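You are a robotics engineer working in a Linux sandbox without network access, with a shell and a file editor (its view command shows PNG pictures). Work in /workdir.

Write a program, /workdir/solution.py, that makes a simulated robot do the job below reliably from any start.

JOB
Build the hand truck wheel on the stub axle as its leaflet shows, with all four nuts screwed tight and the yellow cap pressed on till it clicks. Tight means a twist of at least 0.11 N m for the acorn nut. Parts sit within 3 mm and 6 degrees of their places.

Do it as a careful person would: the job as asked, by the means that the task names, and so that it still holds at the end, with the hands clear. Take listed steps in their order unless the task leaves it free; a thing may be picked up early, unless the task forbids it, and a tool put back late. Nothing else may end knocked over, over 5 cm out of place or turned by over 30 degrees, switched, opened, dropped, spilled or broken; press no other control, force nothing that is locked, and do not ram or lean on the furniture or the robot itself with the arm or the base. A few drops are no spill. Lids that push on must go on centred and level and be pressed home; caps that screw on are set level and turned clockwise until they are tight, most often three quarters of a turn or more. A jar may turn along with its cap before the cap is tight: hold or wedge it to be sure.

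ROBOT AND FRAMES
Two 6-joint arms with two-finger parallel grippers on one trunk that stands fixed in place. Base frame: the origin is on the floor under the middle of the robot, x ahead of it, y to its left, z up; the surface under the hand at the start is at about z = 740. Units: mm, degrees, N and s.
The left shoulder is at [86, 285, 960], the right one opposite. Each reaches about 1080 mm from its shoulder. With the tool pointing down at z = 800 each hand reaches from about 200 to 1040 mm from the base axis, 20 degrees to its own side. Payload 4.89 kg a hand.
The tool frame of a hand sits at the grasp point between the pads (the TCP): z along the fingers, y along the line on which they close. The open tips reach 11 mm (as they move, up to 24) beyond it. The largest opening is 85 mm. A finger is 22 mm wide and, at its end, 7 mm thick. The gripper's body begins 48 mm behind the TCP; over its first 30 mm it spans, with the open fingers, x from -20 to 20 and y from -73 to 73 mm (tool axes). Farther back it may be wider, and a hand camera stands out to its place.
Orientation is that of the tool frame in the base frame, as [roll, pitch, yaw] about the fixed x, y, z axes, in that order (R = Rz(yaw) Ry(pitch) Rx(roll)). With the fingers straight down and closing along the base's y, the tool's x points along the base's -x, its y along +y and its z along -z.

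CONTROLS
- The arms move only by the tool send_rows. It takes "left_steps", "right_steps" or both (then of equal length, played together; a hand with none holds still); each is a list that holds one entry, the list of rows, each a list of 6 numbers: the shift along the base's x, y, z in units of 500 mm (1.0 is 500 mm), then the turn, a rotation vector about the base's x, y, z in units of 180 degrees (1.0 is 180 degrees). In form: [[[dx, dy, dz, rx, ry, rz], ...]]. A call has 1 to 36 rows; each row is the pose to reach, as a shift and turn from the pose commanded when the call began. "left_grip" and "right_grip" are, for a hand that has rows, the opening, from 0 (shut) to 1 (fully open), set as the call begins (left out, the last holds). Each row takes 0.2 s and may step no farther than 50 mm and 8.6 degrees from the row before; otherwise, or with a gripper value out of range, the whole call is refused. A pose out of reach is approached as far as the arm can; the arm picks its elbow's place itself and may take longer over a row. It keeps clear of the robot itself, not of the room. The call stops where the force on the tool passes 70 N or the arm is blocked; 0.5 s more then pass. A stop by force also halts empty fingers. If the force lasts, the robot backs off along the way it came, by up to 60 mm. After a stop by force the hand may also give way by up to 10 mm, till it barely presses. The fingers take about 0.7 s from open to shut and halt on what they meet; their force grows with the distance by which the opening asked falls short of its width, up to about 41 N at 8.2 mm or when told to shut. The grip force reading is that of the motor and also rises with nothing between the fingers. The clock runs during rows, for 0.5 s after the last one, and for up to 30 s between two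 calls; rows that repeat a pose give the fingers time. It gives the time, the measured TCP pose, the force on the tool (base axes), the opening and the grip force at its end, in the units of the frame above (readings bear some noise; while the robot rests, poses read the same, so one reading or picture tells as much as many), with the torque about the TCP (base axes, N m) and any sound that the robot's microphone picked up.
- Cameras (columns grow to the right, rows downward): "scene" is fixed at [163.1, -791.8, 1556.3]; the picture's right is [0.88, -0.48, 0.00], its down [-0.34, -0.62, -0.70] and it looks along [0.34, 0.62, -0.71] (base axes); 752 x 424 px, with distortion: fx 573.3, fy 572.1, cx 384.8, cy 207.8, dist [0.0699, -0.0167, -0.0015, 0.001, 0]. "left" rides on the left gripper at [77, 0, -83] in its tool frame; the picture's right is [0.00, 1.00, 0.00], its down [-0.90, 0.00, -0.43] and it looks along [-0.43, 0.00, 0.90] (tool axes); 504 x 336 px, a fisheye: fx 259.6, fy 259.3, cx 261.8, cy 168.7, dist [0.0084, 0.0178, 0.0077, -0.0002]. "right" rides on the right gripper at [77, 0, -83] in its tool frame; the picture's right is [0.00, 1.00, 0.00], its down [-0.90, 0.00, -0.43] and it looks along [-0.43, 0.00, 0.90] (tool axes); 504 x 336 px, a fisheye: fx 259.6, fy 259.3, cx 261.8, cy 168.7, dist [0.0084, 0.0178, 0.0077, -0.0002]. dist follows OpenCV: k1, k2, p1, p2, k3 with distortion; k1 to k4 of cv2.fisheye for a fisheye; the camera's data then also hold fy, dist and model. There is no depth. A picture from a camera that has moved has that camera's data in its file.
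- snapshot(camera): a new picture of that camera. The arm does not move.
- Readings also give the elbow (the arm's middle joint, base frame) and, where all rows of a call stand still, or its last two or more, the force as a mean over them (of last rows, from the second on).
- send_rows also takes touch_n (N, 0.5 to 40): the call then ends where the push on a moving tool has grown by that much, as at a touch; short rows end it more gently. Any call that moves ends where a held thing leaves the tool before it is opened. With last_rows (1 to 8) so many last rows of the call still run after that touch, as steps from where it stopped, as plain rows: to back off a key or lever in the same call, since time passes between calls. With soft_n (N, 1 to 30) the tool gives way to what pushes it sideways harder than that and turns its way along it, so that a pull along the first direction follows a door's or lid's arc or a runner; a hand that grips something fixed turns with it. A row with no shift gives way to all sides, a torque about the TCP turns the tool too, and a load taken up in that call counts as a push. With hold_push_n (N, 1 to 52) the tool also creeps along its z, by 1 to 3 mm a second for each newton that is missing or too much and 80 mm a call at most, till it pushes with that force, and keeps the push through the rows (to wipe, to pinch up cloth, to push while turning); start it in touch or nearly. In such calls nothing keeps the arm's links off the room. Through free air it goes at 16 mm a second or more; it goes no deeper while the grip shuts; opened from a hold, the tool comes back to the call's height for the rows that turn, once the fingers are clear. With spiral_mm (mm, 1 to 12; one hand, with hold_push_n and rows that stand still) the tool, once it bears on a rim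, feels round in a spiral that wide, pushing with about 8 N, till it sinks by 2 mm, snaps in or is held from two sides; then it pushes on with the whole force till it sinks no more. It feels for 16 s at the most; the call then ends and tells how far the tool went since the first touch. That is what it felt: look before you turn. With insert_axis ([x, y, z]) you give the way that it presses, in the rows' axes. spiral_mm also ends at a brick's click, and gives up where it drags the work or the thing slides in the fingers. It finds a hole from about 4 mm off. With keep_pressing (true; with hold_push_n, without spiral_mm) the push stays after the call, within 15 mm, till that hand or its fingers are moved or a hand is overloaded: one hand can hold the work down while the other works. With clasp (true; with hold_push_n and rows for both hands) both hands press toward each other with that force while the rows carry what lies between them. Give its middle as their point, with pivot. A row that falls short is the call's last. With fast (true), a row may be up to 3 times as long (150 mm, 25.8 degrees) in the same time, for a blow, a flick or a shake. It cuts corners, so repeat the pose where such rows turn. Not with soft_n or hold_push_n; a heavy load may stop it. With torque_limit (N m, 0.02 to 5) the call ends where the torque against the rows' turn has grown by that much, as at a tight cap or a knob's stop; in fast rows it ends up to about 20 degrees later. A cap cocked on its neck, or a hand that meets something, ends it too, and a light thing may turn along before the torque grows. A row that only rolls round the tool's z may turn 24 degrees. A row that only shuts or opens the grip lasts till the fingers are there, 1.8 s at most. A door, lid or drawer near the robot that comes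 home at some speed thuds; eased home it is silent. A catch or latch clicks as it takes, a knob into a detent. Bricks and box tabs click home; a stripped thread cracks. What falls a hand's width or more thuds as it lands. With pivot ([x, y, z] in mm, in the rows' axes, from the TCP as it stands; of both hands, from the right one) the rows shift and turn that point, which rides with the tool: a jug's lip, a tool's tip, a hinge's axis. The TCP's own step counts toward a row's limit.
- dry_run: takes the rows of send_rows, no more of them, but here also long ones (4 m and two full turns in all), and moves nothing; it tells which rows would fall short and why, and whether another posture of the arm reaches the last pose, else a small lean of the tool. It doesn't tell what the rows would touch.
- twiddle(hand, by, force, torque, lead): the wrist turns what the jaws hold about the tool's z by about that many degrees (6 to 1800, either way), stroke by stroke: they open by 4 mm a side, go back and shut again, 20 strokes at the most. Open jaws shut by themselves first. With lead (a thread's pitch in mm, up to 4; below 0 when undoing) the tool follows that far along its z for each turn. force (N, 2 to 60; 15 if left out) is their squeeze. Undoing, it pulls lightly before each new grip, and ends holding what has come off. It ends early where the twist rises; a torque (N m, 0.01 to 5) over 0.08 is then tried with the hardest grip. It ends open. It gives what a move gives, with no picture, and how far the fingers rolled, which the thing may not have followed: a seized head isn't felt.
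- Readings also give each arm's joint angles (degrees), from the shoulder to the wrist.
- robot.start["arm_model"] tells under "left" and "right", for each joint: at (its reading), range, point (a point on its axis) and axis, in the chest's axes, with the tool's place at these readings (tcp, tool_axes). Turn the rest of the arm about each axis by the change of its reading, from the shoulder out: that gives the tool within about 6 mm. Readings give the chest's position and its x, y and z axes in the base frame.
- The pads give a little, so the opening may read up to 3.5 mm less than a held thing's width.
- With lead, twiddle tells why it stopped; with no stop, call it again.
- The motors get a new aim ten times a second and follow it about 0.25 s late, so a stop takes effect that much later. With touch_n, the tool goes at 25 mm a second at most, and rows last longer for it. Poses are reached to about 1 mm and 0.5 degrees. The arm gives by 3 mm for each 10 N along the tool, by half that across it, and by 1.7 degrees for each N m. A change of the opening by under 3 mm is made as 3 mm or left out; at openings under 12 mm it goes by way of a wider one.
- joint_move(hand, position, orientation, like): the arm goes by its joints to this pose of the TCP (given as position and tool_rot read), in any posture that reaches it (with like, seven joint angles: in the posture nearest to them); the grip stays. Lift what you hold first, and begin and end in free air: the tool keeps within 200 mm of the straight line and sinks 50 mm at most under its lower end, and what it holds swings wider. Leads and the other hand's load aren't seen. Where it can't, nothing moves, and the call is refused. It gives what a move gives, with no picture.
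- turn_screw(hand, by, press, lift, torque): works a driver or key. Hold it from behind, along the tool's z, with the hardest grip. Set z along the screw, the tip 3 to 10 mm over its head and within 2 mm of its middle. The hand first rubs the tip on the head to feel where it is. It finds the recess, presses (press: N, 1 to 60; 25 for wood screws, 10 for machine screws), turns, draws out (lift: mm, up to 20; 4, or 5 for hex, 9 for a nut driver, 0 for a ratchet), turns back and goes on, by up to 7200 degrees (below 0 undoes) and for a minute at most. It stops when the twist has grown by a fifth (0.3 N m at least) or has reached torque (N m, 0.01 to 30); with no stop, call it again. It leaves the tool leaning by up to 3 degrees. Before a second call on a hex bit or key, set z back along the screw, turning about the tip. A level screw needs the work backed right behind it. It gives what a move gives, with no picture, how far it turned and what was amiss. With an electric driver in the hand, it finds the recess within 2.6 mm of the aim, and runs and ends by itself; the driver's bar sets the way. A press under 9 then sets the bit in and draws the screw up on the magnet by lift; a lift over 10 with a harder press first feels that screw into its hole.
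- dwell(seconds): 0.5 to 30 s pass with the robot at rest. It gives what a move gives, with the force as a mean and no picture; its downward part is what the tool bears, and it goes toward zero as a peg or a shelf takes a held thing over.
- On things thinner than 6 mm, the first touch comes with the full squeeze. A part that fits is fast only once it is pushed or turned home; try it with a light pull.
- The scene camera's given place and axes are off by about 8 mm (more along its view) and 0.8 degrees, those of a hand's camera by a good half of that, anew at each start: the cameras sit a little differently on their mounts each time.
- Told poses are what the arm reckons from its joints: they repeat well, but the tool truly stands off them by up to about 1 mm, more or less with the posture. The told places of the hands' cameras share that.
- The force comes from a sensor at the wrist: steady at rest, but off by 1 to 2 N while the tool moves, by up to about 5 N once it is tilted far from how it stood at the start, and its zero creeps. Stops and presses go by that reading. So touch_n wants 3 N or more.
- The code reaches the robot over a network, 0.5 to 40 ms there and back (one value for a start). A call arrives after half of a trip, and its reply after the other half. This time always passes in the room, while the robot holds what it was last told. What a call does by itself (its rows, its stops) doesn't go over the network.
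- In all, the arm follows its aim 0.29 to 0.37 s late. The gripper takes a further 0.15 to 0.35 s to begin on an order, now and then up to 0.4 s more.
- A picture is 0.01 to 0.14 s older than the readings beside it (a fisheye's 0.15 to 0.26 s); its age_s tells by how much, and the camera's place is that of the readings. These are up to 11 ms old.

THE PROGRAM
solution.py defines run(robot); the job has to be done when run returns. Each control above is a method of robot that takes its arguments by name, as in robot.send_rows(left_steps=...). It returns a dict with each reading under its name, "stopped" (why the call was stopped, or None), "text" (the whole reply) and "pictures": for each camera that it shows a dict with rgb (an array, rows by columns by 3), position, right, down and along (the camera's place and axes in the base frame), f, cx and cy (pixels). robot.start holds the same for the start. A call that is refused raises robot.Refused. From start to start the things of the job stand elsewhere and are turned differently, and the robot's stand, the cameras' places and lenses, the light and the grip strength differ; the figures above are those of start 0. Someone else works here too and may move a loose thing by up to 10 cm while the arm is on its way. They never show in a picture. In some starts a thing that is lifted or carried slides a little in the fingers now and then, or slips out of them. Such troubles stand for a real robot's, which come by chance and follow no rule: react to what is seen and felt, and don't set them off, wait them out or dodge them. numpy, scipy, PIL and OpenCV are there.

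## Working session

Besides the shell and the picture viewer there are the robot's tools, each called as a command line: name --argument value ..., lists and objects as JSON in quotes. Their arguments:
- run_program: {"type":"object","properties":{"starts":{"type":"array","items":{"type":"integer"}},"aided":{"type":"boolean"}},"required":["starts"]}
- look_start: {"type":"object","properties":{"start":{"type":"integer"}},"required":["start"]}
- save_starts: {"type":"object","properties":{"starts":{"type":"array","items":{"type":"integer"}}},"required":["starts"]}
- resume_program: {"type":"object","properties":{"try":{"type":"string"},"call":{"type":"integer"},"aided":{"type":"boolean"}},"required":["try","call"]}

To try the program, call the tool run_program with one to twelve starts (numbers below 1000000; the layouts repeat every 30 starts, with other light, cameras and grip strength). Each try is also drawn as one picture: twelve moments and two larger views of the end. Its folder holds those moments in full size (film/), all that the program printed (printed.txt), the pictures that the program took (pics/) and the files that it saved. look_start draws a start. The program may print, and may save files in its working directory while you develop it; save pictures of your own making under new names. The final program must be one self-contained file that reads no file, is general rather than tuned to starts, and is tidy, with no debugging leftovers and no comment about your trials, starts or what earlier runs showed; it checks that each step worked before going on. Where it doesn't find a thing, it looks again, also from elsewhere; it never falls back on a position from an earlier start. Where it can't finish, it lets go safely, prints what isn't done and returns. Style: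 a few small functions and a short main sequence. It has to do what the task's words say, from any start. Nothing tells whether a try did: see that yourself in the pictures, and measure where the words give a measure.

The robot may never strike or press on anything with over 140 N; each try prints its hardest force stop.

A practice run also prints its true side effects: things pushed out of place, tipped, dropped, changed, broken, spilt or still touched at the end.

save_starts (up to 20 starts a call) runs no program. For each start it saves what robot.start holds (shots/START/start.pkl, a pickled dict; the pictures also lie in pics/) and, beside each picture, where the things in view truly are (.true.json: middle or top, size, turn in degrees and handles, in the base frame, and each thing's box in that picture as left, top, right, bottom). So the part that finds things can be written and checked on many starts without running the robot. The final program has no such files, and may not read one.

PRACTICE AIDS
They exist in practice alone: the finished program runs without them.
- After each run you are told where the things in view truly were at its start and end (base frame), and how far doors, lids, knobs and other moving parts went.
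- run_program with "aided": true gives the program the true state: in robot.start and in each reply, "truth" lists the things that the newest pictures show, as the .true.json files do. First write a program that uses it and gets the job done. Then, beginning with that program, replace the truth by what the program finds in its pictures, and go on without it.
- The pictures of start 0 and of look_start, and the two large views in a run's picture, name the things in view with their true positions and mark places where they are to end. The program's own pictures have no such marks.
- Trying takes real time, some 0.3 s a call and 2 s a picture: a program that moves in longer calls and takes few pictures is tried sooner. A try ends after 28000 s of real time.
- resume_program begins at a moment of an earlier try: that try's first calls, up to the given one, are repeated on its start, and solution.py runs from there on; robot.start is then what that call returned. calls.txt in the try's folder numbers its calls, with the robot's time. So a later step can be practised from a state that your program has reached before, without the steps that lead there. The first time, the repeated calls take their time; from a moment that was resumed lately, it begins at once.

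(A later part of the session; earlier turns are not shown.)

```bash
cd /workdir; ls; ls src dev; wc -l src/*.py; cat dev/build.py; cat dev/x_drop.py
```

```text
dev
out
pics
runs
shots
solution.py
src
src_v1
src_v2
start0
dev:
base.py
build.py
cal1.py
collect_close.py
collect_survey.py
crop.py
ed.py
footer.py
geo.py
geo2.py
layouts.py
lg.sh
lib.py
meas.py
mont.py
motion.py
show.py
slips.py
stat.py
sv.py
t_aim.py
t_b.py
t_cal.py
t_col.py
t_fit.py
t_mask.py
t_meas.py
t_nut.py
t_on.py
t_plan.py
t_shape.py
t_sv.py
t_tight.py
t_tire.py
t_tire2.py
t_tire3.py
t_twin.py
t_w.py
undist.py
x_drop.py
x_dry.py
x_flip.py

src:
a_base.py
b_shapes.py
c_view.py
d_table.py
e_arm.py
f_cell.py
g_job.py
   58 src/a_base.py
  146 src/b_shapes.py
  232 src/c_view.py
  141 src/d_table.py
  207 src/e_arm.py
  283 src/f_cell.py
  186 src/g_job.py
 1253 total
# build.py [final] [resume RUN CALL] [stop N] [extra FILE]
import sys,glob,pickle,base64
a=sys.argv[1:]
s=''.join(open(f).read() for f in sorted(glob.glob('/workdir/src/[a-y]_*.py')))
if 'final' not in a:
    f=open('/workdir/dev/footer.py').read()
    if 'resume' in a:
        i=a.index('resume'); st=pickle.load(open(a[i+1]+'/states.pkl','rb'))[int(a[i+2])]
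        f=f.replace('RESUME = None','RESUME = '+repr(base64.b64encode(pickle.dumps(st))))
    if 'stop' in a: f=f.replace('STOP = 99','STOP = '+a[a.index('stop')+1])
    if 'extra' in a: f+=open(a[a.index('extra')+1]).read()
    s+=f
open('/workdir/solution.py','w').write(s); compile(s,'s','exec'); print(len(s.split('\n')),'lines')


# dev only: lets go of a carried part on the way
_rng, _move, _dropped = None, Arm.move, {}
RATE = .4
def move(arm, poses, **o):
    global _rng
    if _rng is None: _rng = np.random.default_rng(int(abs(arm.robot.start['pictures']['scene']['rgb'].sum())) + Spy.n)
    caller = sys._getframe(1).f_code.co_name
    if not (arm.hold and caller == 'travel' and len(poses) > 4 and _dropped.get(arm.hold.kind, 0) < (4 if arm.hold.kind == 'nut' else 1) and _rng.random() < RATE):
        return _move(arm, poses, **o)
    k = int(_rng.integers(2, len(poses))); kind = arm.hold.kind; _dropped[kind] = _dropped.get(kind, 0) + 1
    _move(arm, poses[:k], **o)
    hold, arm.hold = arm.hold, None
    _move(arm, poses[k:k + 3], **{**o, 'grip': hold.width + 12})
    lost = Thing(kind, arm.at + arm.tool @ hold.foot)
    arm.robot.robot.dwell(seconds=1); Spy.n += 1
    r = arm.robot.robot.snapshot(camera='scene'); Spy.n += 1; Spy.looks.append(dict(n=Spy.n, who=['scene'], side='scene'))
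    say('DROP', kind, lost.at, [(t['centre'], t['tilt']) for t in r['truth'] if KIND.get(t['name'].split()[-1]) == kind])
    raise Dropped(f'DROP {kind} at {lost.at.round()}', lost)
Arm.move = move
```

```bash
cd /workdir; cat src/a_base.py src/b_shapes.py src/c_view.py
```

```text
"""Builds the hand truck wheel on its stub axle, in the leaflet's order.

Lengths are mm, angles degrees. A pose is a point and a rotation matrix; a part's point is the
middle of its foot and its z is its axis.
"""
from contextlib import suppress
from dataclasses import dataclass
from itertools import product

import cv2
import numpy as np
from scipy.spatial.distance import cdist
from scipy.spatial.transform import Rotation

X, Y, Z = np.eye(3)
TABLE = 740.


class Trouble(Exception):
    """A step did not work."""


class Unreachable(Trouble):
    """The arm cannot take a way; it has not moved."""


class Dropped(Trouble):
    """A part left the fingers; the second argument tells which and where."""


def unit(v):
    return v / (np.linalg.norm(v, axis=-1, keepdims=True) + 1e-12)


def turn(axis, degrees=1.):
    return Rotation.from_rotvec(np.multiply(axis, degrees), degrees=True).as_matrix()


def turn_between(start, end):
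    return Rotation.from_matrix(end @ start.T).as_rotvec(degrees=True)


def heading(v):
    return np.degrees(np.arctan2(v[1], v[0]))


def tilt(R):
    return np.degrees(np.arccos(np.clip(R[2, 2], -1, 1)))


def down(yaw=0., lean=0.):
    """Tool pointing down with its camera behind, the tips leaning forward, turned by yaw."""
    return turn(Z, yaw) @ turn(Y, 180 - lean)


def tip_reach(gap):
    return np.interp(gap, [15, 25, 35, 50, 70, 85], [24.1, 23.9, 23.2, 20.8, 16.2, 10.8])


# ---------------------------------------------------------------- the parts' shapes

class Lathe:
    """A body turned from a profile of (radius, height) corners, as a mesh of edges."""

    def __init__(self, profile, sides=36, at=(0, 0, 0), stretch=1.):
        self.profile, self.at = np.array(profile, float), np.array(at, float)
        r, z = self.profile.T[:, :, None]
        angle = np.radians(90 + (np.arange(sides) + .5) * 360 / sides)
        grid = np.stack([r * np.cos(angle), r * np.sin(angle) * stretch, z + 0 * angle], -1) + at
        around, along = np.roll(grid, -1, 1) - grid, np.diff(grid, axis=0)
        faces = unit(np.cross(around[:-1] + around[1:], along))
        ring_faces = np.concatenate([faces[:1], faces, faces[-1:]])
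        edges = [(grid, around, ring_faces[:-1], ring_faces[1:]),
                 (grid[:-1], along, np.roll(faces, 1, 1), faces)]
        start, run, left, right = (np.concatenate([a.reshape(-1, 3) for a in both])
                                   for both in zip(*edges))
        pieces = np.ceil(np.linalg.norm(run, axis=1) / (2 + r.max() / 10)).astype(int)
        edge = np.repeat(np.arange(len(run)), pieces)
        share = np.concatenate([(np.arange(n) + .5) / n for n in pieces if n])
        self.points = start[edge] + share[:, None] * run[edge]
        self.runs, self.faces = run[edge] / pieces[edge, None], np.stack([left[edge], right[edge]])
        self.sharp = (left * right).sum(1)[edge] < .75
        self.section = cv2.fillPoly(np.zeros((440, 440), np.uint8), [np.int32(self.profile * 4)], 1)
        self.section = cv2.erode(self.section, np.ones((3, 3))) * (sides > 4)

    def contour(self, eye):
        """Points and runs of the creases and outlines that face the eye."""
        front = ((eye - self.points) * self.faces).sum(2) > 0
        shown = (front[0] != front[1]) | (front[0] & self.sharp)
        return self.points[shown], self.runs[shown]

    def holds(self, points):
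        x, y, z = np.moveaxis(points - self.at, -1, 0) * 4
        return self.section[np.clip(z, -1, 439).astype(int), np.minimum(np.hypot(x, y), 439).astype(int)] > 0


def tube(inner, outer, low, high):
    return Lathe([(inner, low), (outer, low), (outer, high), (inner, high), (inner, low)])


def arc(r, z, wide, high, degrees):
    return [(r + wide * np.cos(a), z + high * np.sin(a)) for a in np.radians(degrees)]


def contour(bodies, eye):
    """What the eye sees of several bodies' contours, in their own frame."""
    points, runs = map(np.concatenate, zip(*(body.contour(eye) for body in bodies)))
    rays = points + unit(eye - points) * np.geomspace(1.5, 60, 10)[:, None, None]
    seen = ~np.any([body.holds(rays).any(0) for body in bodies], 0)
    return points[seen], runs[seen]


@dataclass(frozen=True)
class Part:
    colour: int
    radius: float
    height: float
    width: float        # of the place where it is gripped
    tips: float         # height of the finger tips over its foot in that grip
    shows: float        # the least share of its outer edge that has its colour once it is on
    bodies: list
    hole: float = 0.    # radius within which its colour does not show from above
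    wall: float = 0.    # distance of the grip from its axis
    studs: bool = False
    two_sided: bool = False

    @property
    def large(self):
        return self.radius > 50


RED, BLUE, YELLOW, DARK, GREY = range(5)
STUDS = [turn(Z, angle) @ X * 38 for angle in (45, 135, 225, 315)]
BOLTS = [np.array([x, y, 0.]) for x in (-38, 38) for y in (-58, 58)]
AXLE_HEIGHT = 98
WHEEL_ROOM = 180        # how far from the axle a loose part has to be for the hand to get at it later
STAND = [Lathe([(0, 0), (70.7, 0), (70.7, 7.5), (0, 7.5)], 4, stretch=1.4),
         Lathe([(15, 7.5), (15, 13), (7.7, 13)]),
         Lathe([(0, 14), (7.7, 14), (7.7, 95), (6, AXLE_HEIGHT), (0, AXLE_HEIGHT)])]
PARTS = {
    'collar': Part(DARK, 13, 16, 26, 4, .45, [tube(8.4, 12.85, 1.1, 15.2)], two_sided=True),
    'washer': Part(GREY, 16, 3, 32, -2.5, .73, [tube(8.4, 16.1, 2.5, 2.8)], hole=8, two_sided=True),
    'bearing': Part(BLUE, 17.5, 11, 35, 3.5, .33, [
        Lathe([(8.6, 0), (17.3, 0), (17.3, 10), (15.3, 10), (15.3, 9.8), (10.6, 9.8), (10.6, 10),
               (8.6, 10), (8.6, 0)])], hole=8, two_sided=True),
    'hub': Part(RED, 62.5, 53, 41, 36.5, .35, [
        Lathe([(18, 0), (62.5, 0), (62.5, 2), (52.5, 2), (52.5, 33), (50, 35), (20, 35), (20, 46),
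               (18, 46), (18, 0)], 48),
        *(Lathe([(0, 35), (4, 35), (4, 52), (0, 52)], 12, at) for at in STUDS)], studs=True),
    'sleeve': Part(YELLOW, 11.5, 24, 23, 8, .05, [tube(8.5, 11.4, 1.1, 22.9)], two_sided=True),
    'tire': Part(DARK, 100, 52, 47, 32, .45, [
        Lathe([(64, .7), *arc(83.6, 19.6, 16.4, 18.9, range(-90, 1, 30)),
               *arc(83.6, 32.4, 16.4, 18.9, range(0, 91, 30)), (64, 51.3), (53.4, 43.6), (53.4, 8.4), (64, .7)], 48)],
        hole=50, wall=76, two_sided=True),
    'rim': Part(RED, 62.5, 12, 48.5, 4, .56, [
        Lathe([(21.5, 0), (50, 0), (62.3, 8), (62.3, 10), (50.2, 10), (50, 2), (24, 2), (24, 11),
               (21.5, 11), (21.5, 0)], 48),
        *(Lathe([(6, 2), (4.7, 2), (4.7, 0)], 12, at) for at in STUDS)], hole=21, studs=True),
    'nut': Part(GREY, 7.5, 23, 13, 3, 0, [
        Lathe([(4.3, 8), (4.3, 0), (8, 0), (8, 1.8), (6, 1.8)], 18),
        Lathe([(0, 1.8), (7.5, 1.8), (7.5, 17.2), (0, 17.2)], 6),
        Lathe(arc(0, 17.3, 5.8, 5.7, range(0, 91, 30)), 12)]),
    'cap': Part(YELLOW, 15, 22, 30, 3, .5, [
        Lathe([(0, 13), (8, 13), (8, 1), (15.1, 1), (15.1, 12.7),
               *arc(0, 13, 14.7, 8, range(15, 91, 15))])]),
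}


@dataclass(frozen=True)
class Step:
    """One step of the leaflet; the heights are over the table."""
    kind: str
    seat: float                     # where the part's foot ends
    entry: float = AXLE_HEIGHT      # where it meets what it has to slip over
    ledge: float = 0.               # what the finger tips cannot get below
    drive: float = 0.               # how far it is screwed or pressed to get to its seat
    stud: int = None


STEPS = [Step('collar', 14, ledge=29), Step('washer', 30), Step('bearing', 33), Step('hub', 33, 44),
         Step('sleeve', 44, ledge=79), Step('bearing', 68, ledge=79), Step('tire', 29, 66, 68),
         Step('rim', 67, 85), *(Step('nut', 69.5, 85, drive=7.5, stud=stud) for stud in (0, 2, 1, 3)),
         Step('washer', 79, ledge=79), Step('cap', 83, drive=2)]
HUB = STEPS[3]
PITCH = 1.25
SPRING_BACK = 2                 # how far the wheel turns clockwise as a nut is tightened and let go
SCREWED_NUTS = [Lathe([(8, 0), (8, 1.8), (7, 1.8), (7, 17.2), *arc(0, 17.3, 5.8, 5.7, range(0, 91, 30))],
                      12, at + 36.5 * Z) for at in STUDS]
TIGHT, AMPLE = .125, .17        # the least twist that counts for a nut and the one aimed at, N m


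def twins(kind):
    """The kinds that look like this one from afar, itself included."""
    return [other for other, part in PARTS.items()
            if (part.colour, part.large) == (PARTS[kind].colour, PARTS[kind].large)]


def finger_slices(gap):
    """Corners of cross-sections through one finger, from its tip to the palm, in the tool frame."""
    tip, inner = tip_reach(gap), gap / 2
    slices = [(tip, 11, inner, inner + 7), (tip - 19, 11, inner, inner + 11),
              (tip - 38, 14, inner, inner + 17), (-48, 20, 0, .75 * inner + 41), (-78, 20, 0, 63 + inner / 4)]
    return np.array([[(x, y, z) for x in (-half, half) for y in sides] for z, half, *sides in slices])


# ---------------------------------------------------------------- seeing

class View:
    """A hand camera's picture. The mount is that camera's shift and turn from its told place."""

    def __init__(self, picture, mount, tcp, tool, gap):
        self.picture, self.mount = picture, mount
        self.rgb = cv2.GaussianBlur(picture['rgb'].astype(np.float32) / 255, (0, 0), .6)
        self.lab = cv2.cvtColor(self.rgb, cv2.COLOR_RGB2Lab)
        self.told = np.column_stack([picture[axis] for axis in ('right', 'down', 'along')])
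        self.colours = colour_shares(self.rgb)
        fingers = [finger_slices(gap) * [1, side, 1] @ tool.T + tcp for side in (1, -1)]
        self.clear = self.outside(np.vstack(f[i:i + 2]) for f in fingers for i in range(4))

    def camera(self):
        return self.picture['position'] + self.told @ self.mount[:3], self.told @ turn(self.mount[3:])

    def pixels(self, points):
        eye, axes = self.camera()
        lens, ray = self.picture, (points - eye) @ axes
        off = np.hypot(ray[..., :1], ray[..., 1:2]) + 1e-9
        angle = np.arctan2(off, ray[..., 2:])
        bent = angle * np.polyval([*lens['dist'][::-1], 1], angle ** 2)
        return ray[..., :2] * bent / off * [lens['f'], lens['fy']] + [lens['cx'], lens['cy']]

    def outside(self, solids, margin=0):
        """1 where the picture shows none of the convex solids, each given by its corners."""
        mask = np.ones(self.rgb.shape[:2], np.float32)
        for corners in solids:
            cv2.fillConvexPoly(mask, cv2.convexHull(np.int32(self.pixels(corners).clip(-999, 1500))), 0)
        return cv2.erode(mask, np.ones((2 * margin + 1,) * 2))

    def colour_share(self, part, foot, R):
        """How much of the part's outer edge, in that pose, has its colour."""
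        points = contour(part.bodies, (self.camera()[0] - foot) @ R)[0]
        outer = points[np.hypot(*points[:, :2].T) > .8 * part.radius] * [*[1 - 1.2 / part.radius] * 2, 1]
        return sample(self.colours, self.pixels(outer[None] @ R.T + foot))[0, :, part.colour].mean()

    def edges(self, bodies, foot, R, offsets):
        """For each contour point: its weight, the edge strength at the offsets across it, and how
        far it moves that way as the part shifts and turns and as the camera shifts and turns."""
        eye, axes = self.camera()
        points, runs = contour(bodies, (eye - foot) @ R)
        points = points @ R.T + foot
        at = self.pixels(points)
        slopes = self.pixels(points[:, None] + np.eye(3)) - at[:, None]
        run = np.einsum('ni,nij->nj', runs @ R.T, slopes)
        across = unit(run)[:, ::-1] * [1, -1]
        pull = np.einsum('nij,nj->ni', slopes, across)
        moves = np.hstack([pull, np.radians(np.cross(points - foot, pull)),
                           -pull @ axes, -np.radians(np.cross(points - eye, pull)) @ axes])
        line, half = at[:, None] + offsets[:, None] * across[:, None], max(.6, offsets[-1] / 10) * across[:, None]
        step = sample(self.lab, line + half) - sample(self.lab, line - half)
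        weight = np.linalg.norm(run, axis=1) * (sample(self.clear, line[:, [0, -1]]).min(1) > .99)
        return weight, np.linalg.norm(step, axis=2) ** .5, moves


def colour_shares(rgb):
    """How red, blue, yellow, dark and grey each pixel is, judged against the table's wood."""
    r, g, b = np.moveaxis(rgb, -1, 0)
    wooden = (g > .7 * r) & (g < .95 * r) & (b > .55 * g) & (b < .86 * g) & (g > .2)
    wood = np.median(rgb[wooden], 0) if wooden.any() else np.array([.63, .54, .38])
    r, g, b = np.moveaxis(np.log((rgb + .02) / (wood + .02)), -1, 0)

    def ramp(value, low, high):
        return np.clip((value - low) / (high - low), 0, 1)

    red, blue = ramp(r - g, .35, .6), cv2.dilate(ramp(b - r, .6, .9), np.ones((2, 2)))
    yellow = ramp(g - b, .17, .45) * (1 - red)
    dark = ramp(-g, .55, .9) * (1 - red) * (1 - blue) * (1 - yellow)
    grey = ramp(b - r, .12, .36) * (1 - blue) * (1 - ramp(-g, .7, 1.1))
    return np.dstack([red, blue, yellow, dark, grey]).astype(np.float32)


def sample(image, pixels):
    return cv2.remap(image, pixels.astype(np.float32), None, cv2.INTER_LINEAR)


def errors(shift, spin=(0, 0, 0), axes=np.eye(3)):
    """Rows of freedom for fit: likely shifts along and turns about the axes."""
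    return np.kron(np.eye(2), axes.T) * np.array([*shift, *spin])[:, None]


def fit(views, bodies, foot, R, freedom, spans=(10, 6, 3, 2)):
    """Moves the bodies until their contours lie on the views' edges, searching spans pixels wide.

    Each row of freedom is one likely error: a shift and turn of the part, then of the camera's
    mount. Returns the pose, the contours' length in view and their mean edge strength."""
    freedom = np.array([[*row, *[0] * (12 - len(row))] for row in freedom if np.any(row)])
    moved, random = np.zeros(len(freedom)), np.random.default_rng(0)
    for span in spans:
        offsets = np.linspace(-span, span, 41)
        weight, strength, moves = map(np.concatenate, zip(*(v.edges(bodies, foot, R, offsets) for v in views)))
        moves, share, prior = moves @ freedom.T, weight / (weight.sum() + 1e-9), np.eye(len(moved))
        strength -= strength.mean(1, keepdims=True) * .5

        def score(tries):
            index = np.clip(tries @ moves.T * (20 / span) + 20.5, 0, 40).astype(int)
            return strength[np.arange(len(share)), index] @ share

        best, spread = 0 * moved, np.linalg.inv(moves.T * share @ moves * len(moved) * 6 / span ** 2 + prior)
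        for _ in range(4 if span > 3 else 0):
            tries = random.multivariate_normal(best, spread, 300, method='cholesky')
            elite = tries[np.argsort(score(tries) - .01 * ((moved + tries) ** 2).sum(1))[-25:]]
            best, spread = elite.mean(0), .8 * np.cov(elite.T) + .1 * spread
        for _ in range(12 if span <= 3 else 0):
            pull = np.maximum(strength, 0) ** 3 * np.exp(-(offsets - (moves @ best)[:, None]) ** 2 * 5 / span ** 2) + 1e-9
            trust = weight * pull.sum(1) ** .33 / 20
            best = np.linalg.solve(moves.T * trust @ moves + prior, moves.T @ (trust * (pull @ offsets) / pull.sum(1)) - moved)
        moved, step = moved + best, best @ freedom
        foot, R = foot + step[:3], turn(step[3:6]) @ R
        views[0].mount += step[6:]
    return foot, R, weight.sum(), score(best[None])[0]


class Plan:
    """The views' colour shares laid on a level plane; what the hiding solids cover is left out."""
    CELL = 2.

    def __init__(self, views, middle, reach, hiding=()):
        x, y = (np.arange(-r, r + 1, self.CELL) for r in np.broadcast_to(reach, 2))
        self.points = middle + x[:, None, None] * X + y[:, None] * Y
        total, self.weight = 0, 0
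        for view in views:
            pixels, rays = view.pixels(self.points), view.camera()[0] - self.points
            sharpness = (rays[..., 2] * 300 / (rays ** 2).sum(2)) ** 3
            weight = sample(view.clear * view.outside(hiding, 3), pixels) * sharpness
            total, self.weight = total + sample(view.colours, pixels) * weight[..., None], self.weight + weight
        self.seen = (self.weight > .02).astype(np.float32)
        self.colours = total / (self.weight[..., None] + 1e-9) * self.seen[..., None]

    def spots(self, part):
        """(strength, point) for each patch of the part's colour and size, the strongest first."""
        outer = part.radius * 1.15 + 4
        offsets = np.arange(-int((outer + 8) / self.CELL), int((outer + 8) / self.CELL) + 1) * self.CELL
        distance = np.hypot(offsets, offsets[:, None])
        share = self.colours[..., part.colour]

        def mean(where, values=share):
            kernel = where / where.sum()
            return cv2.filter2D(values, -1, kernel) / np.maximum(cv2.filter2D(self.seen, -1, kernel), .6)

        strength = (mean((distance >= part.hole) & (distance <= part.radius * .93))
                    - 1.5 * mean((distance > outer) & (distance < outer + 8)))
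        if part.hole:
            strength -= .5 * mean(distance < part.hole * .7, self.colours.sum(2) if part.studs else share)
        peaks = (strength > .18) & (strength == cv2.dilate(strength, np.uint8(distance < part.radius + 6)))
        return sorted(zip(strength[peaks], self.points[peaks]), key=lambda spot: -spot[0])

    def largest(self, mask, closing):
        """The points of the mask's largest patch, with gaps up to closing mm filled."""
        kernel = np.ones((int(closing / self.CELL) | 1,) * 2)
        count, labels, stats, _ = cv2.connectedComponentsWithStats(cv2.morphologyEx(np.uint8(mask), cv2.MORPH_CLOSE, kernel))
        return self.points[labels == 1 + stats[1:, cv2.CC_STAT_AREA].argmax()] if count > 1 else np.zeros((0, 3))


def rests(part):
    """The ways that a part may lie, as (orientation, how much its tilt is in doubt)."""
    spins = (0, 30, 60) if part.studs else (0, 30) if part is PARTS['nut'] else (0,)
    tilts = [0, 90] if part.two_sided else [0, 90, 180]
    if part.radius > 1.3 * part.height:
        tilts += [20, 50]
    for slope in tilts:
        level = slope in (0, 180)
        ways = [0] if level else range(0, 180 if part.two_sided and slope == 90 else 360, 30 if slope == 90 else 60)
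        for way, spin in product(ways, spins if level or not part.studs else spins[:1]):
            yield turn(Z, way) @ turn(Y, slope) @ turn(Z, spin), not level


def lowest(part, foot, R):
    """The height of the part's lowest point."""
    return foot[2] + min(R[2, 2], 0) * part.height - np.hypot(*R[:2, 2]) * part.radius


def shows_hole(views, foot, R):
    """Above 0 if the dark hole of a nut or cap shows where this pose has it, below 0 if it doesn't."""
    evidence = 0
    for view in views:
        facing = max(unit(foot - view.camera()[0]) @ R[:, 2], 0)
        light = sample(view.lab, view.pixels(foot + np.array([[*arc(0, 0, 1.5, 1.5, range(0, 360, 90)),
            *arc(0, 0, 20, 20, range(0, 360, 30))]]) @ np.array([R[:, 0], R[:, 1]])))[0, :, 0]
        evidence += facing * np.clip(.65 - light[:4].min() / np.median(light[4:]), -.3, .3)
    return evidence


def measure(views, part, middle):
    """The best pose of the part near middle: (merit, mean edge strength, foot, R)."""
    spans = (16, 9, 5, 3, 2) if part.large else (9, 5, 3, 2)
    results = []
    for R, tilted in rests(part):
        freedom = [*errors((4, 4, 3)), [0, 0, 0, *(R[:, 2] * 10)]]
        if tilted:
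            freedom += [[0, 0, 0, *(Z * 12)], [0, 0, 0, *(unit(np.cross(Z, R[:, 2])) * (3 if tilt(R) > 89 else 10))]]
        foot, R, length, mean = fit(views, part.bodies, middle - R[:, 2] * part.height / 2, R, freedom, spans)
        merit = mean * length ** .4 * (.92 if tilted else 1)
        if not part.two_sided and not part.large:
            merit *= 1 + shows_hole(views, foot, R)
        if lowest(part, foot, R) > TABLE - 6:
            results.append((merit, mean, foot, R))
    return max(results, key=lambda result: result[0], default=(0, 0, middle, np.eye(3)))


def spots_in_depth(views, part, middle, reach, top):
    """The part's spots at whatever height up to top they show best, the strongest first."""
    found = [spot for z in np.arange(TABLE + min(part.height, 2 * part.radius) / 2, top + part.height / 2 + 1, 6)
             for spot in Plan(views, np.array([*middle[:2], z]), reach + part.radius * 1.2 + 12).spots(part)]
    best = []
    for strength, point in sorted(found, key=lambda spot: -spot[0]):
        if np.hypot(*(point - middle)[:2]) < reach and all(np.linalg.norm(point - p) > part.radius + 8 for _, p in best):
            best.append((strength, point))
    return best


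def recognise(views, kind, near):
    """What lies near that point and looks most like this kind or its twin: (kind, foot, R) or None."""
    results = []
    for twin in twins(kind):
        for _, middle in spots_in_depth(views, PARTS[twin], near, 28, max(near[2], TABLE + 16))[:1]:
            results.append((*measure(views, PARTS[twin], middle), twin))
    _, sharpness, foot, R, kind = max(results, key=lambda result: result[0] * result[1], default=[0] * 5)
    if sharpness < 1.1:
        return None
    if tilt(R) < 7:
        R = turn(Z, heading(R[:, 0]))
    elif abs(tilt(R) - 90) < 10:
        R = turn(unit(np.cross(Z, R[:, 2])), 90 - tilt(R)) @ R
    sink = lowest(PARTS[kind], foot, R) - TABLE
    if abs(sink) < 6:
        spin = errors((2, 2, 0), (0, 0, 3))
        foot, R, *_ = fit(views, PARTS[kind].bodies, foot - sink * Z, R, spin, (5, 3, 2))
    return kind, foot, R
```

```bash
cd /workdir; cat src/d_table.py src/e_arm.py
```

```text
# ---------------------------------------------------------------- what stands on the table

def apart(a, b):
    return np.hypot(*np.subtract(a[:2], b[:2]))


@dataclass(eq=False)
class Thing:
    kind: str
    at: np.ndarray
    strength: float = 1.    # how clearly it showed
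    pose: tuple = None      # known after a close look

    def overlaps(self, other):
        part, distance = PARTS[self.kind], apart(self.at, other.at)
        return abs(distance - part.wall) < part.radius - part.wall + PARTS[other.kind].radius * .6


def posts_of(kind, at, top):
    """A part as upright posts (x, y, radius, top)."""
    part, (x, y, _) = PARTS[kind], at
    if part.wall:
        return [(x + dx, y + dy, 27, top) for dx, dy in arc(0, 0, part.wall, part.wall, range(0, 360, 15))]
    return [(x, y, max(part.radius, 12) + 1, top)]


def corners_of(post):
    x, y, radius, top = post
    return np.array([(x + dx, y + dy, z) for dx, dy in arc(0, 0, radius, radius, range(0, 360, 30))
                     for z in np.linspace(TABLE, top, 3)])


class Table:
    """The axle's foot, the wheel built so far, the loose things and the other obstacles."""
    REACH = np.array([370., 540.])

    def __init__(self, axle):
        self.axle, self.wheel, self.wheel_yaw = axle, axle, 0.
        self.turned = 0.    # how far the nut in work has been screwed on
        self.things, self.mounted, self.leaflet, self.rests = [], [], [], []

    def stud(self, index):
        return self.wheel + turn(Z, self.wheel_yaw) @ STUDS[index]

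    def site(self, step):
        if step.stud is not None:
            return self.stud(step.stud) + step.seat * Z
        return (self.wheel if step.kind in ('tire', 'rim') else self.axle) + step.seat * Z

    def find_wheel(self, view, hidden=None):
        """Measures by all but a hidden stud how the wheel, which spins freely, stands; False if it can't."""
        def match(bodies, yaw, spans):
            return fit([view], bodies, self.site(HUB), turn(Z, yaw), errors((.6, .6, 0), (0, 0, 3)), spans)

        nuts = [step.stud for step in self.mounted if step.stud is not None]
        bare = [stud for i, stud in enumerate(PARTS['hub'].bodies[1:]) if i not in (*nuts, hidden)]
        bodies = bare + [SCREWED_NUTS[i] for i in nuts]
        foot, R, _, sharpness = max((match(bodies, self.wheel_yaw + change, (6, 3, 2)) for change in range(-40, 41, 5)),
                                    key=lambda result: result[3])
        if sharpness < 1.1:
            return False
        if bare:
            foot, R, *_ = match(bare, heading(R[:, 0]), (4, 3, 2))
        self.wheel, self.wheel_yaw = foot - HUB.seat * Z, heading(R[:, 0])
        return True

    def find_leaflet(self, view):
        plan = Plan([view], self.axle + 300 * X, (170, 380))
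        paper = plan.largest(plan.colours[..., GREY] > .6, 10)
        if len(paper) < 3000:
            raise Trouble('the leaflet is not in sight')
        ends = [paper[(paper[:, 0] + side * .4 * paper[:, 1]).argmin()] for side in (1, -1)]
        along = unit(ends[1] - ends[0])
        self.leaflet = [(*(foot + np.cross(along, Z) * depth)[:2], 14, TABLE + min(2 * depth + 10, 270))
                        for foot in np.linspace(ends[0] + 12 * along, ends[1] - 12 * along, 22)
                        for depth in range(12, 190, 22)]

    def is_false_nut(self, thing):
        """Whether what looks like a loose nut is the axle, a bolt, a stud or a nut on a stud."""
        tops = [self.axle + AXLE_HEIGHT * Z, *(self.axle + bolt + 14 * Z for bolt in BOLTS)]
        tops += [self.stud(index) + 92 * Z for index in range(4) if HUB in self.mounted]
        return thing.kind == 'nut' and any(apart(thing.at, top) < 9.5 and thing.at[2] < top[2] + 6 for top in tops)

    def fixed_posts(self):
        x, y, _ = self.axle
        posts = [(x, y, 8, TABLE + AXLE_HEIGHT), *self.leaflet]
        posts += [(x + dx, y + dy, 13, TABLE + 8) for dx in range(-40, 41, 20) for dy in range(-60, 61, 20)]
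        for step in self.mounted:
            top = TABLE + step.seat + PARTS[step.kind].height
            if step.kind == 'hub':
                posts += [(x, y, 63, top - 18), (x, y, 24, top - 7), *((*self.stud(i)[:2], 7, top) for i in range(4))]
            elif step.kind != 'rim':
                posts += posts_of(step.kind, self.site(step), top)
        return posts

    def loose_posts(self, sizes=(False, True), without=None):
        return [post for t in self.things if PARTS[t.kind].large in sizes and t is not without
                for post in posts_of(t.kind, t.at, TABLE + (54 if PARTS[t.kind].large else 24))]

    def posts(self, without=None):
        """All obstacles, or all but one thing and what it lies on."""
        posts = self.fixed_posts() + self.loose_posts(without=without) + self.rests
        return np.array([post for post in posts if not (without and apart(post, without.at) < post[2] > 20)])

    def floor(self):
        """The height that clears any loose thing, wherever it may have been put."""
        return TABLE + (68 if self.loose_posts([True]) else 40)

    def add(self, thing):
        """Lists the thing in place of others of its size that were thought to be there."""
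        part = PARTS[thing.kind]
        self.things = [thing] + [other for other in self.things if PARTS[other.kind].large != part.large
                                 or apart(other.at, thing.at) > part.radius * .6 + 10]

    def note(self, views, middle, reach, large):
        """Replaces the large or the small things round middle by those that the views show."""
        middle = np.array([*middle[:2], TABLE + 11])
        hiding = self.fixed_posts() + ([] if large else self.loose_posts([True]))
        plan = Plan(views, middle, reach + (130 if large else 30), [corners_of(post) for post in hiding])

        def covered(point):
            cell = np.round((point - plan.points[0, 0])[:2] / plan.CELL).astype(int)
            return (np.all(abs(point - middle)[:2] < reach) and (large or plan.seen[tuple(cell)])
                    and np.all(abs(point - self.axle)[:2] < self.REACH))

        self.things = [t for t in self.things if PARTS[t.kind].large != large or not covered(t.at)]
        found = [Thing(kind, point, strength) for kind, part in PARTS.items() if part.large == large
                 for strength, point in plan.spots(part) if covered(point)]
        for thing in sorted(found, key=lambda t: -t.strength):
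            if not any(other.overlaps(thing) for other in self.things if PARTS[other.kind].large >= large):
                self.things.append(thing)

    def free_spots(self, part, near):
        """Points of the table with room round the part and off the wheel's place, the nearest first."""
        grid = [self.axle + (dx, dy, 0) for dx in range(-210, 261, 25) for dy in range(-450, 451, 25)]
        posts = self.posts()
        return sorted((spot for spot in grid if apart(spot, self.axle) > WHEEL_ROOM + 10 + part.radius
                       and (np.hypot(*(posts[:, :2] - spot[:2]).T) - posts[:, 2]).min() > part.radius + 30),
                      key=lambda spot: apart(spot, near))


# ---------------------------------------------------------------- the arms

@dataclass
class Hold:
    """A part's width and pose in the hand."""
    kind: str
    width: float
    foot: np.ndarray
    R: np.ndarray
    next_grip: tuple = (0, 0)   # yaw and lean of the grip that follows if it is put down
    excess: float = 2.5         # by how much the fingers may halt early

    def tool_pose(self, foot, R):
        tool = R @ self.R.T
        return foot - tool @ self.foot, tool


def gaps(spheres, posts):
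    """How far each sphere (x, y, z, radius) is beside and how far over each post."""
    beside = cdist(spheres[:, :2], posts[:, :2]) - posts[:, 2]
    return beside - spheres[:, 3:], spheres[:, 2:3] - spheres[:, 3:] - posts[:, 3]


def clearance(spheres, others):
    return (cdist(spheres[:, :3], others[:, :3]) - spheres[:, 3:] - others[:, 3]).min()


def hand_spheres(at, tool, gap, hold=None):
    """The fingers, the palm, the camera and what is held as rows of (x, y, z, radius)."""
    slices = finger_slices(gap)
    corners = np.vstack([*slices, *(slices[1:] + slices[:-1]) / 2])
    points = [corners * scale for scale in product((1, 0), (1, -1), (1,))]
    if hold:
        part = PARTS[hold.kind]
        shell = [(x, y, z) for r in (part.radius, part.radius / 2) for z in (0, part.height)
                 for x, y in arc(0, 0, r, r, range(0, 360, 20))]
        points.append(shell @ hold.R.T + hold.foot)
    local = np.vstack([np.pad(np.vstack(points), [(0, 0), (0, 1)]),
                       (80, 0, -100, 32), *((0, 0, z, 42) for z in (-105, -145, -185))])
    return np.column_stack([local[:, :3] @ tool.T + at, local[:, 3]])


class Arm:
    """One arm; at and tool are the pose that it was last told to take."""
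    ROLL, UPPER_ARM, FOREARM = 168, 425, 392

    def __init__(self, robot, side):
        self.robot, self.side, self.sign = robot, side, 1 if side == 'right' else -1
        self.base = np.array([60., -420. * self.sign, 960.])
        self.rest = np.array([450., -520. * self.sign, 1100.])
        self.other = self.spheres(self.rest, down(), 85) * [1, -1, 1, 1]
        self.reply, self.mount, self.hold, self.heard = robot.start, np.zeros(6), None, ''
        self.at, self.tool = self.measured()

    def read(self, name):
        return np.array(self.reply[f'{self.side}_{name}'], float)

    def measured(self):
        return self.read('position'), Rotation.from_euler('xyz', self.read('tool_rot'), degrees=True).as_matrix()

    def wrist(self, at, z):
        """The three wrist joints' places, the last one first, for a tool that points along z."""
        last = at - 242 * z
        slant = np.degrees(np.arcsin(min(1, 134 / apart(last, self.base))))
        side = turn(Z, heading(last - self.base) - self.sign * slant) @ Y
        middle = last - 100 * unit(np.cross(z, side))
        return last, middle, middle - self.sign * 134 * side

    def roll(self, at, tool):
        """The last joint's angle."""
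        last, middle, _ = self.wrist(at, tool[:, 2])
        return -heading((middle - last) @ tool)

    def limbs(self, at, tool):
        """Spheres along the upper arm, the forearm and the wrist."""
        last, middle, first = self.wrist(at, tool[:, 2])
        length, ahead = np.linalg.norm(first - self.base), unit(first - self.base)
        along = min((length ** 2 + self.UPPER_ARM ** 2 - self.FOREARM ** 2) / (2 * length), self.UPPER_ARM)
        elbow = self.base + along * ahead + (self.UPPER_ARM ** 2 - along ** 2) ** .5 * unit(Z - ahead[2] * ahead)
        points = [*np.linspace(self.base, elbow, 7) + middle - first, *np.linspace(elbow, first, 8), middle, last]
        return np.column_stack([points, [80, *[65] * 7, *[50] * 6, 65, 65, 65]])

    def spheres(self, at, tool, gap, hold=None):
        return np.vstack([hand_spheres(at, tool, gap, hold), self.limbs(at, tool)])

    def reaches(self, at, tool, rise=80):
        """Whether the arm can take this pose, rise from it and open the hand without meeting the robot."""
        stretch = self.wrist(at, tool[:, 2])[2] - self.base
        if (np.linalg.norm(stretch) < 180 or np.linalg.norm(stretch + rise * Z * (stretch[2] > -40)) > 802
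                or abs(self.roll(at, tool)) > self.ROLL):
            return False
        hand, limbs = hand_spheres(at, tool, 85), self.limbs(at, tool)
        return clearance(hand, limbs[:-2]) > 10 and clearance(np.vstack([hand, limbs]), self.other) > 25

    def rows(self, poses):
        """The poses as rows, whose turns go on past half a circle."""
        rows, last = [], np.zeros(3)
        for at, tool in poses:
            spin = turn_between(self.tool, tool)
            last = min(spin, spin - 360 * unit(spin), key=lambda way: np.linalg.norm(way - last))
            rows.append([*((at - self.at) / 500), *(last / 180)])
        return {f'{self.side}_steps': [rows]}

    def play(self, poses, step=45., twist=8.3, grip=None, **options):
        """Goes through the poses in rows of at most step and twist; False if it was stopped."""
        rows, (at, tool) = [], (self.at, self.tool)
        for next_at, next_tool in poses:
            spin = turn_between(tool, next_tool)
            count = int(max(np.linalg.norm(next_at - at) / step, np.linalg.norm(spin) / twist) - .001) + 1
            rows += [(at + (next_at - at) * t, turn(spin, t) @ tool) for t in np.arange(1, count + 1) / count]
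            at, tool = next_at, next_tool
        if grip is not None:
            options[f'{self.side}_grip'] = grip / 85
        for first in range(0, len(rows), 36):
            batch = rows[first:first + 36]
            self.reply = self.robot.send_rows(**self.rows(batch), **options)
            self.heard += str(self.reply.get('heard') or '')
            short = self.reply['stopped'] or 'out of reach' in self.reply['text']
            if 'touch_n' in options and 'changed by' in (self.reply['stopped'] or ''):
                self.at = np.array([*self.at[:2], self.read('position')[2]])
            else:
                self.at, self.tool = self.measured() if short or 'hold_push_n' in options else batch[-1]
            self.check_hold()
            if short:
                return False
        return True

    def check_hold(self):
        if self.hold and ('left the tool' in (self.reply['stopped'] or '')
                          or self.read('finger_gap') < self.hold.width * .7):
            lost, self.hold = Thing(self.hold.kind, self.at + self.tool @ self.hold.foot), None
            raise Dropped(f'the {lost.kind} slipped out of the fingers', lost)

    def move(self, poses, **options):
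        """Plays poses in free air."""
        if not self.play(poses, **options):
            raise Trouble(f'the {self.side} arm did not get through')
        at, tool = self.measured()
        self.at, self.tool = (self.at + at) / 2, turn(turn_between(self.tool, tool), .5) @ self.tool

    def way(self, corner, at, tool, count):
        """Poses by way of a corner to a pose, such that the last joint keeps within its range."""
        stops, poses = np.array([self.at, corner, at]), []
        gone = np.cumsum([0, *np.linalg.norm(np.diff(stops, axis=0), axis=1) + 1e-6])
        rolls = np.linspace(self.roll(self.at, self.tool), self.roll(at, tool), count)
        for t, roll in zip(np.linspace(0, 1, count), rolls):
            point = np.array([np.interp(t * gone[-1], gone, values) for values in stops.T])
            z = unit(self.tool[:, 2] * (1 - t) + tool[:, 2] * t)
            last, middle, _ = self.wrist(point, z)
            x = turn(z, roll) @ unit(middle - last)
            poses.append((point, np.column_stack([x, np.cross(z, x), z])))
        return poses

    def route(self, corner, at, tool, gap, posts, floor, step, twist):
        """That way, raised over the floor and the posts, and what it costs."""
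        rough = self.way(corner, at, tool, 9)
        rows = max(max(np.linalg.norm(q - p) / step, np.linalg.norm(turn_between(R, S)) / twist)
                   for (p, R), (q, S) in zip(rough, rough[1:]))
        way, heights = self.way(corner, at, tool, int(rows * 8.4) + 2), []
        room = [np.maximum(*gaps(self.spheres(*pose, gap, self.hold), posts)).min(0) for pose in (way[0], way[-1])]
        margin = np.where(posts[:, 3] > TABLE + AXLE_HEIGHT, np.minimum(np.minimum(*room) - 4, 25), 25)
        for point, R in way:
            spheres = self.spheres(point, R, gap, self.hold)
            beside, over = gaps(spheres, posts)
            heights.append(point[2] + max((15 - over[beside < margin]).max(initial=0),
                                          floor - (spheres[:, 2] - spheres[:, 3]).min()))
        poses = [(np.array([*point[:2], max(heights[max(i - 1, 0):i + 2])]), R) for i, (point, R) in enumerate(way)]
        length = np.linalg.norm(np.diff([self.at, *(point for point, _ in poses), at], axis=0), axis=1).sum()
        return length + 1000 * sum(not self.reaches(*pose, rise=0) for pose in poses), poses

    def travel(self, at, tool, posts=np.zeros((0, 4)), floor=TABLE, grip=None, hover=0):
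        """Goes up, across and down to hover over a pose, straight or round a corner on the robot's side."""
        pace = dict(step=35, twist=8.3) if self.hold else dict(step=50, twist=20)
        near, far = sorted([self.at, over := at + hover * Z], key=lambda point: point[0])
        gap = max(self.read('finger_gap'), grip or 0)
        _, poses = min((self.route(corner, over, tool, gap, posts, floor, **pace)
                        for corner in (near, np.array([near[0], *far[1:]]))), key=lambda route: route[0])
        trial = [*poses[::len(poses) // 32 + 1], poses[-1], (at, tool)]
        if 'every row is in reach' not in self.robot.dry_run(**self.rows(trial))['text']:
            raise Unreachable(f'the {self.side} arm cannot get there')
        if grip is not None and poses[0][0][2] > self.at[2] + 5:
            self.move(poses[:1])
        self.move([poses[0], *poses, poses[-1], (over, tool)], grip=grip, fast=not self.hold, **pace)

    def spin(self, degrees, twist=23.5, **options):
        """Rolls the hand; clockwise, seen from behind it, counts as more."""
        angles = np.linspace(0, degrees, int(abs(degrees) / twist) + 2)[1:]
        return self.play([(self.at, self.tool @ turn(Z, angle)) for angle in angles], twist=24, **options)

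    def grip(self, opening):
        self.play([(self.at, self.tool)], grip=opening)
        return self.read('finger_gap')

    def lower(self, depth, touch, careful=()):
        """Goes down until a touch, gently near the careful depths and the end; returns how far it got."""
        start, levels = self.at, [0.]
        while levels[-1] < depth:
            gently = any(abs(levels[-1] + 3 - level) < 6 for level in (*careful, depth))
            levels.append(min(levels[-1] + (2 if gently else 5), depth))
        self.play([(start - level * Z, self.tool) for level in levels[1:] or levels], touch_n=touch)
        return start[2] - self.read('position')[2]

    def look(self):
        picture = self.robot.snapshot(camera=self.side)['pictures'][self.side]
        return View(picture, self.mount, *self.measured(), self.read('finger_gap'))
```

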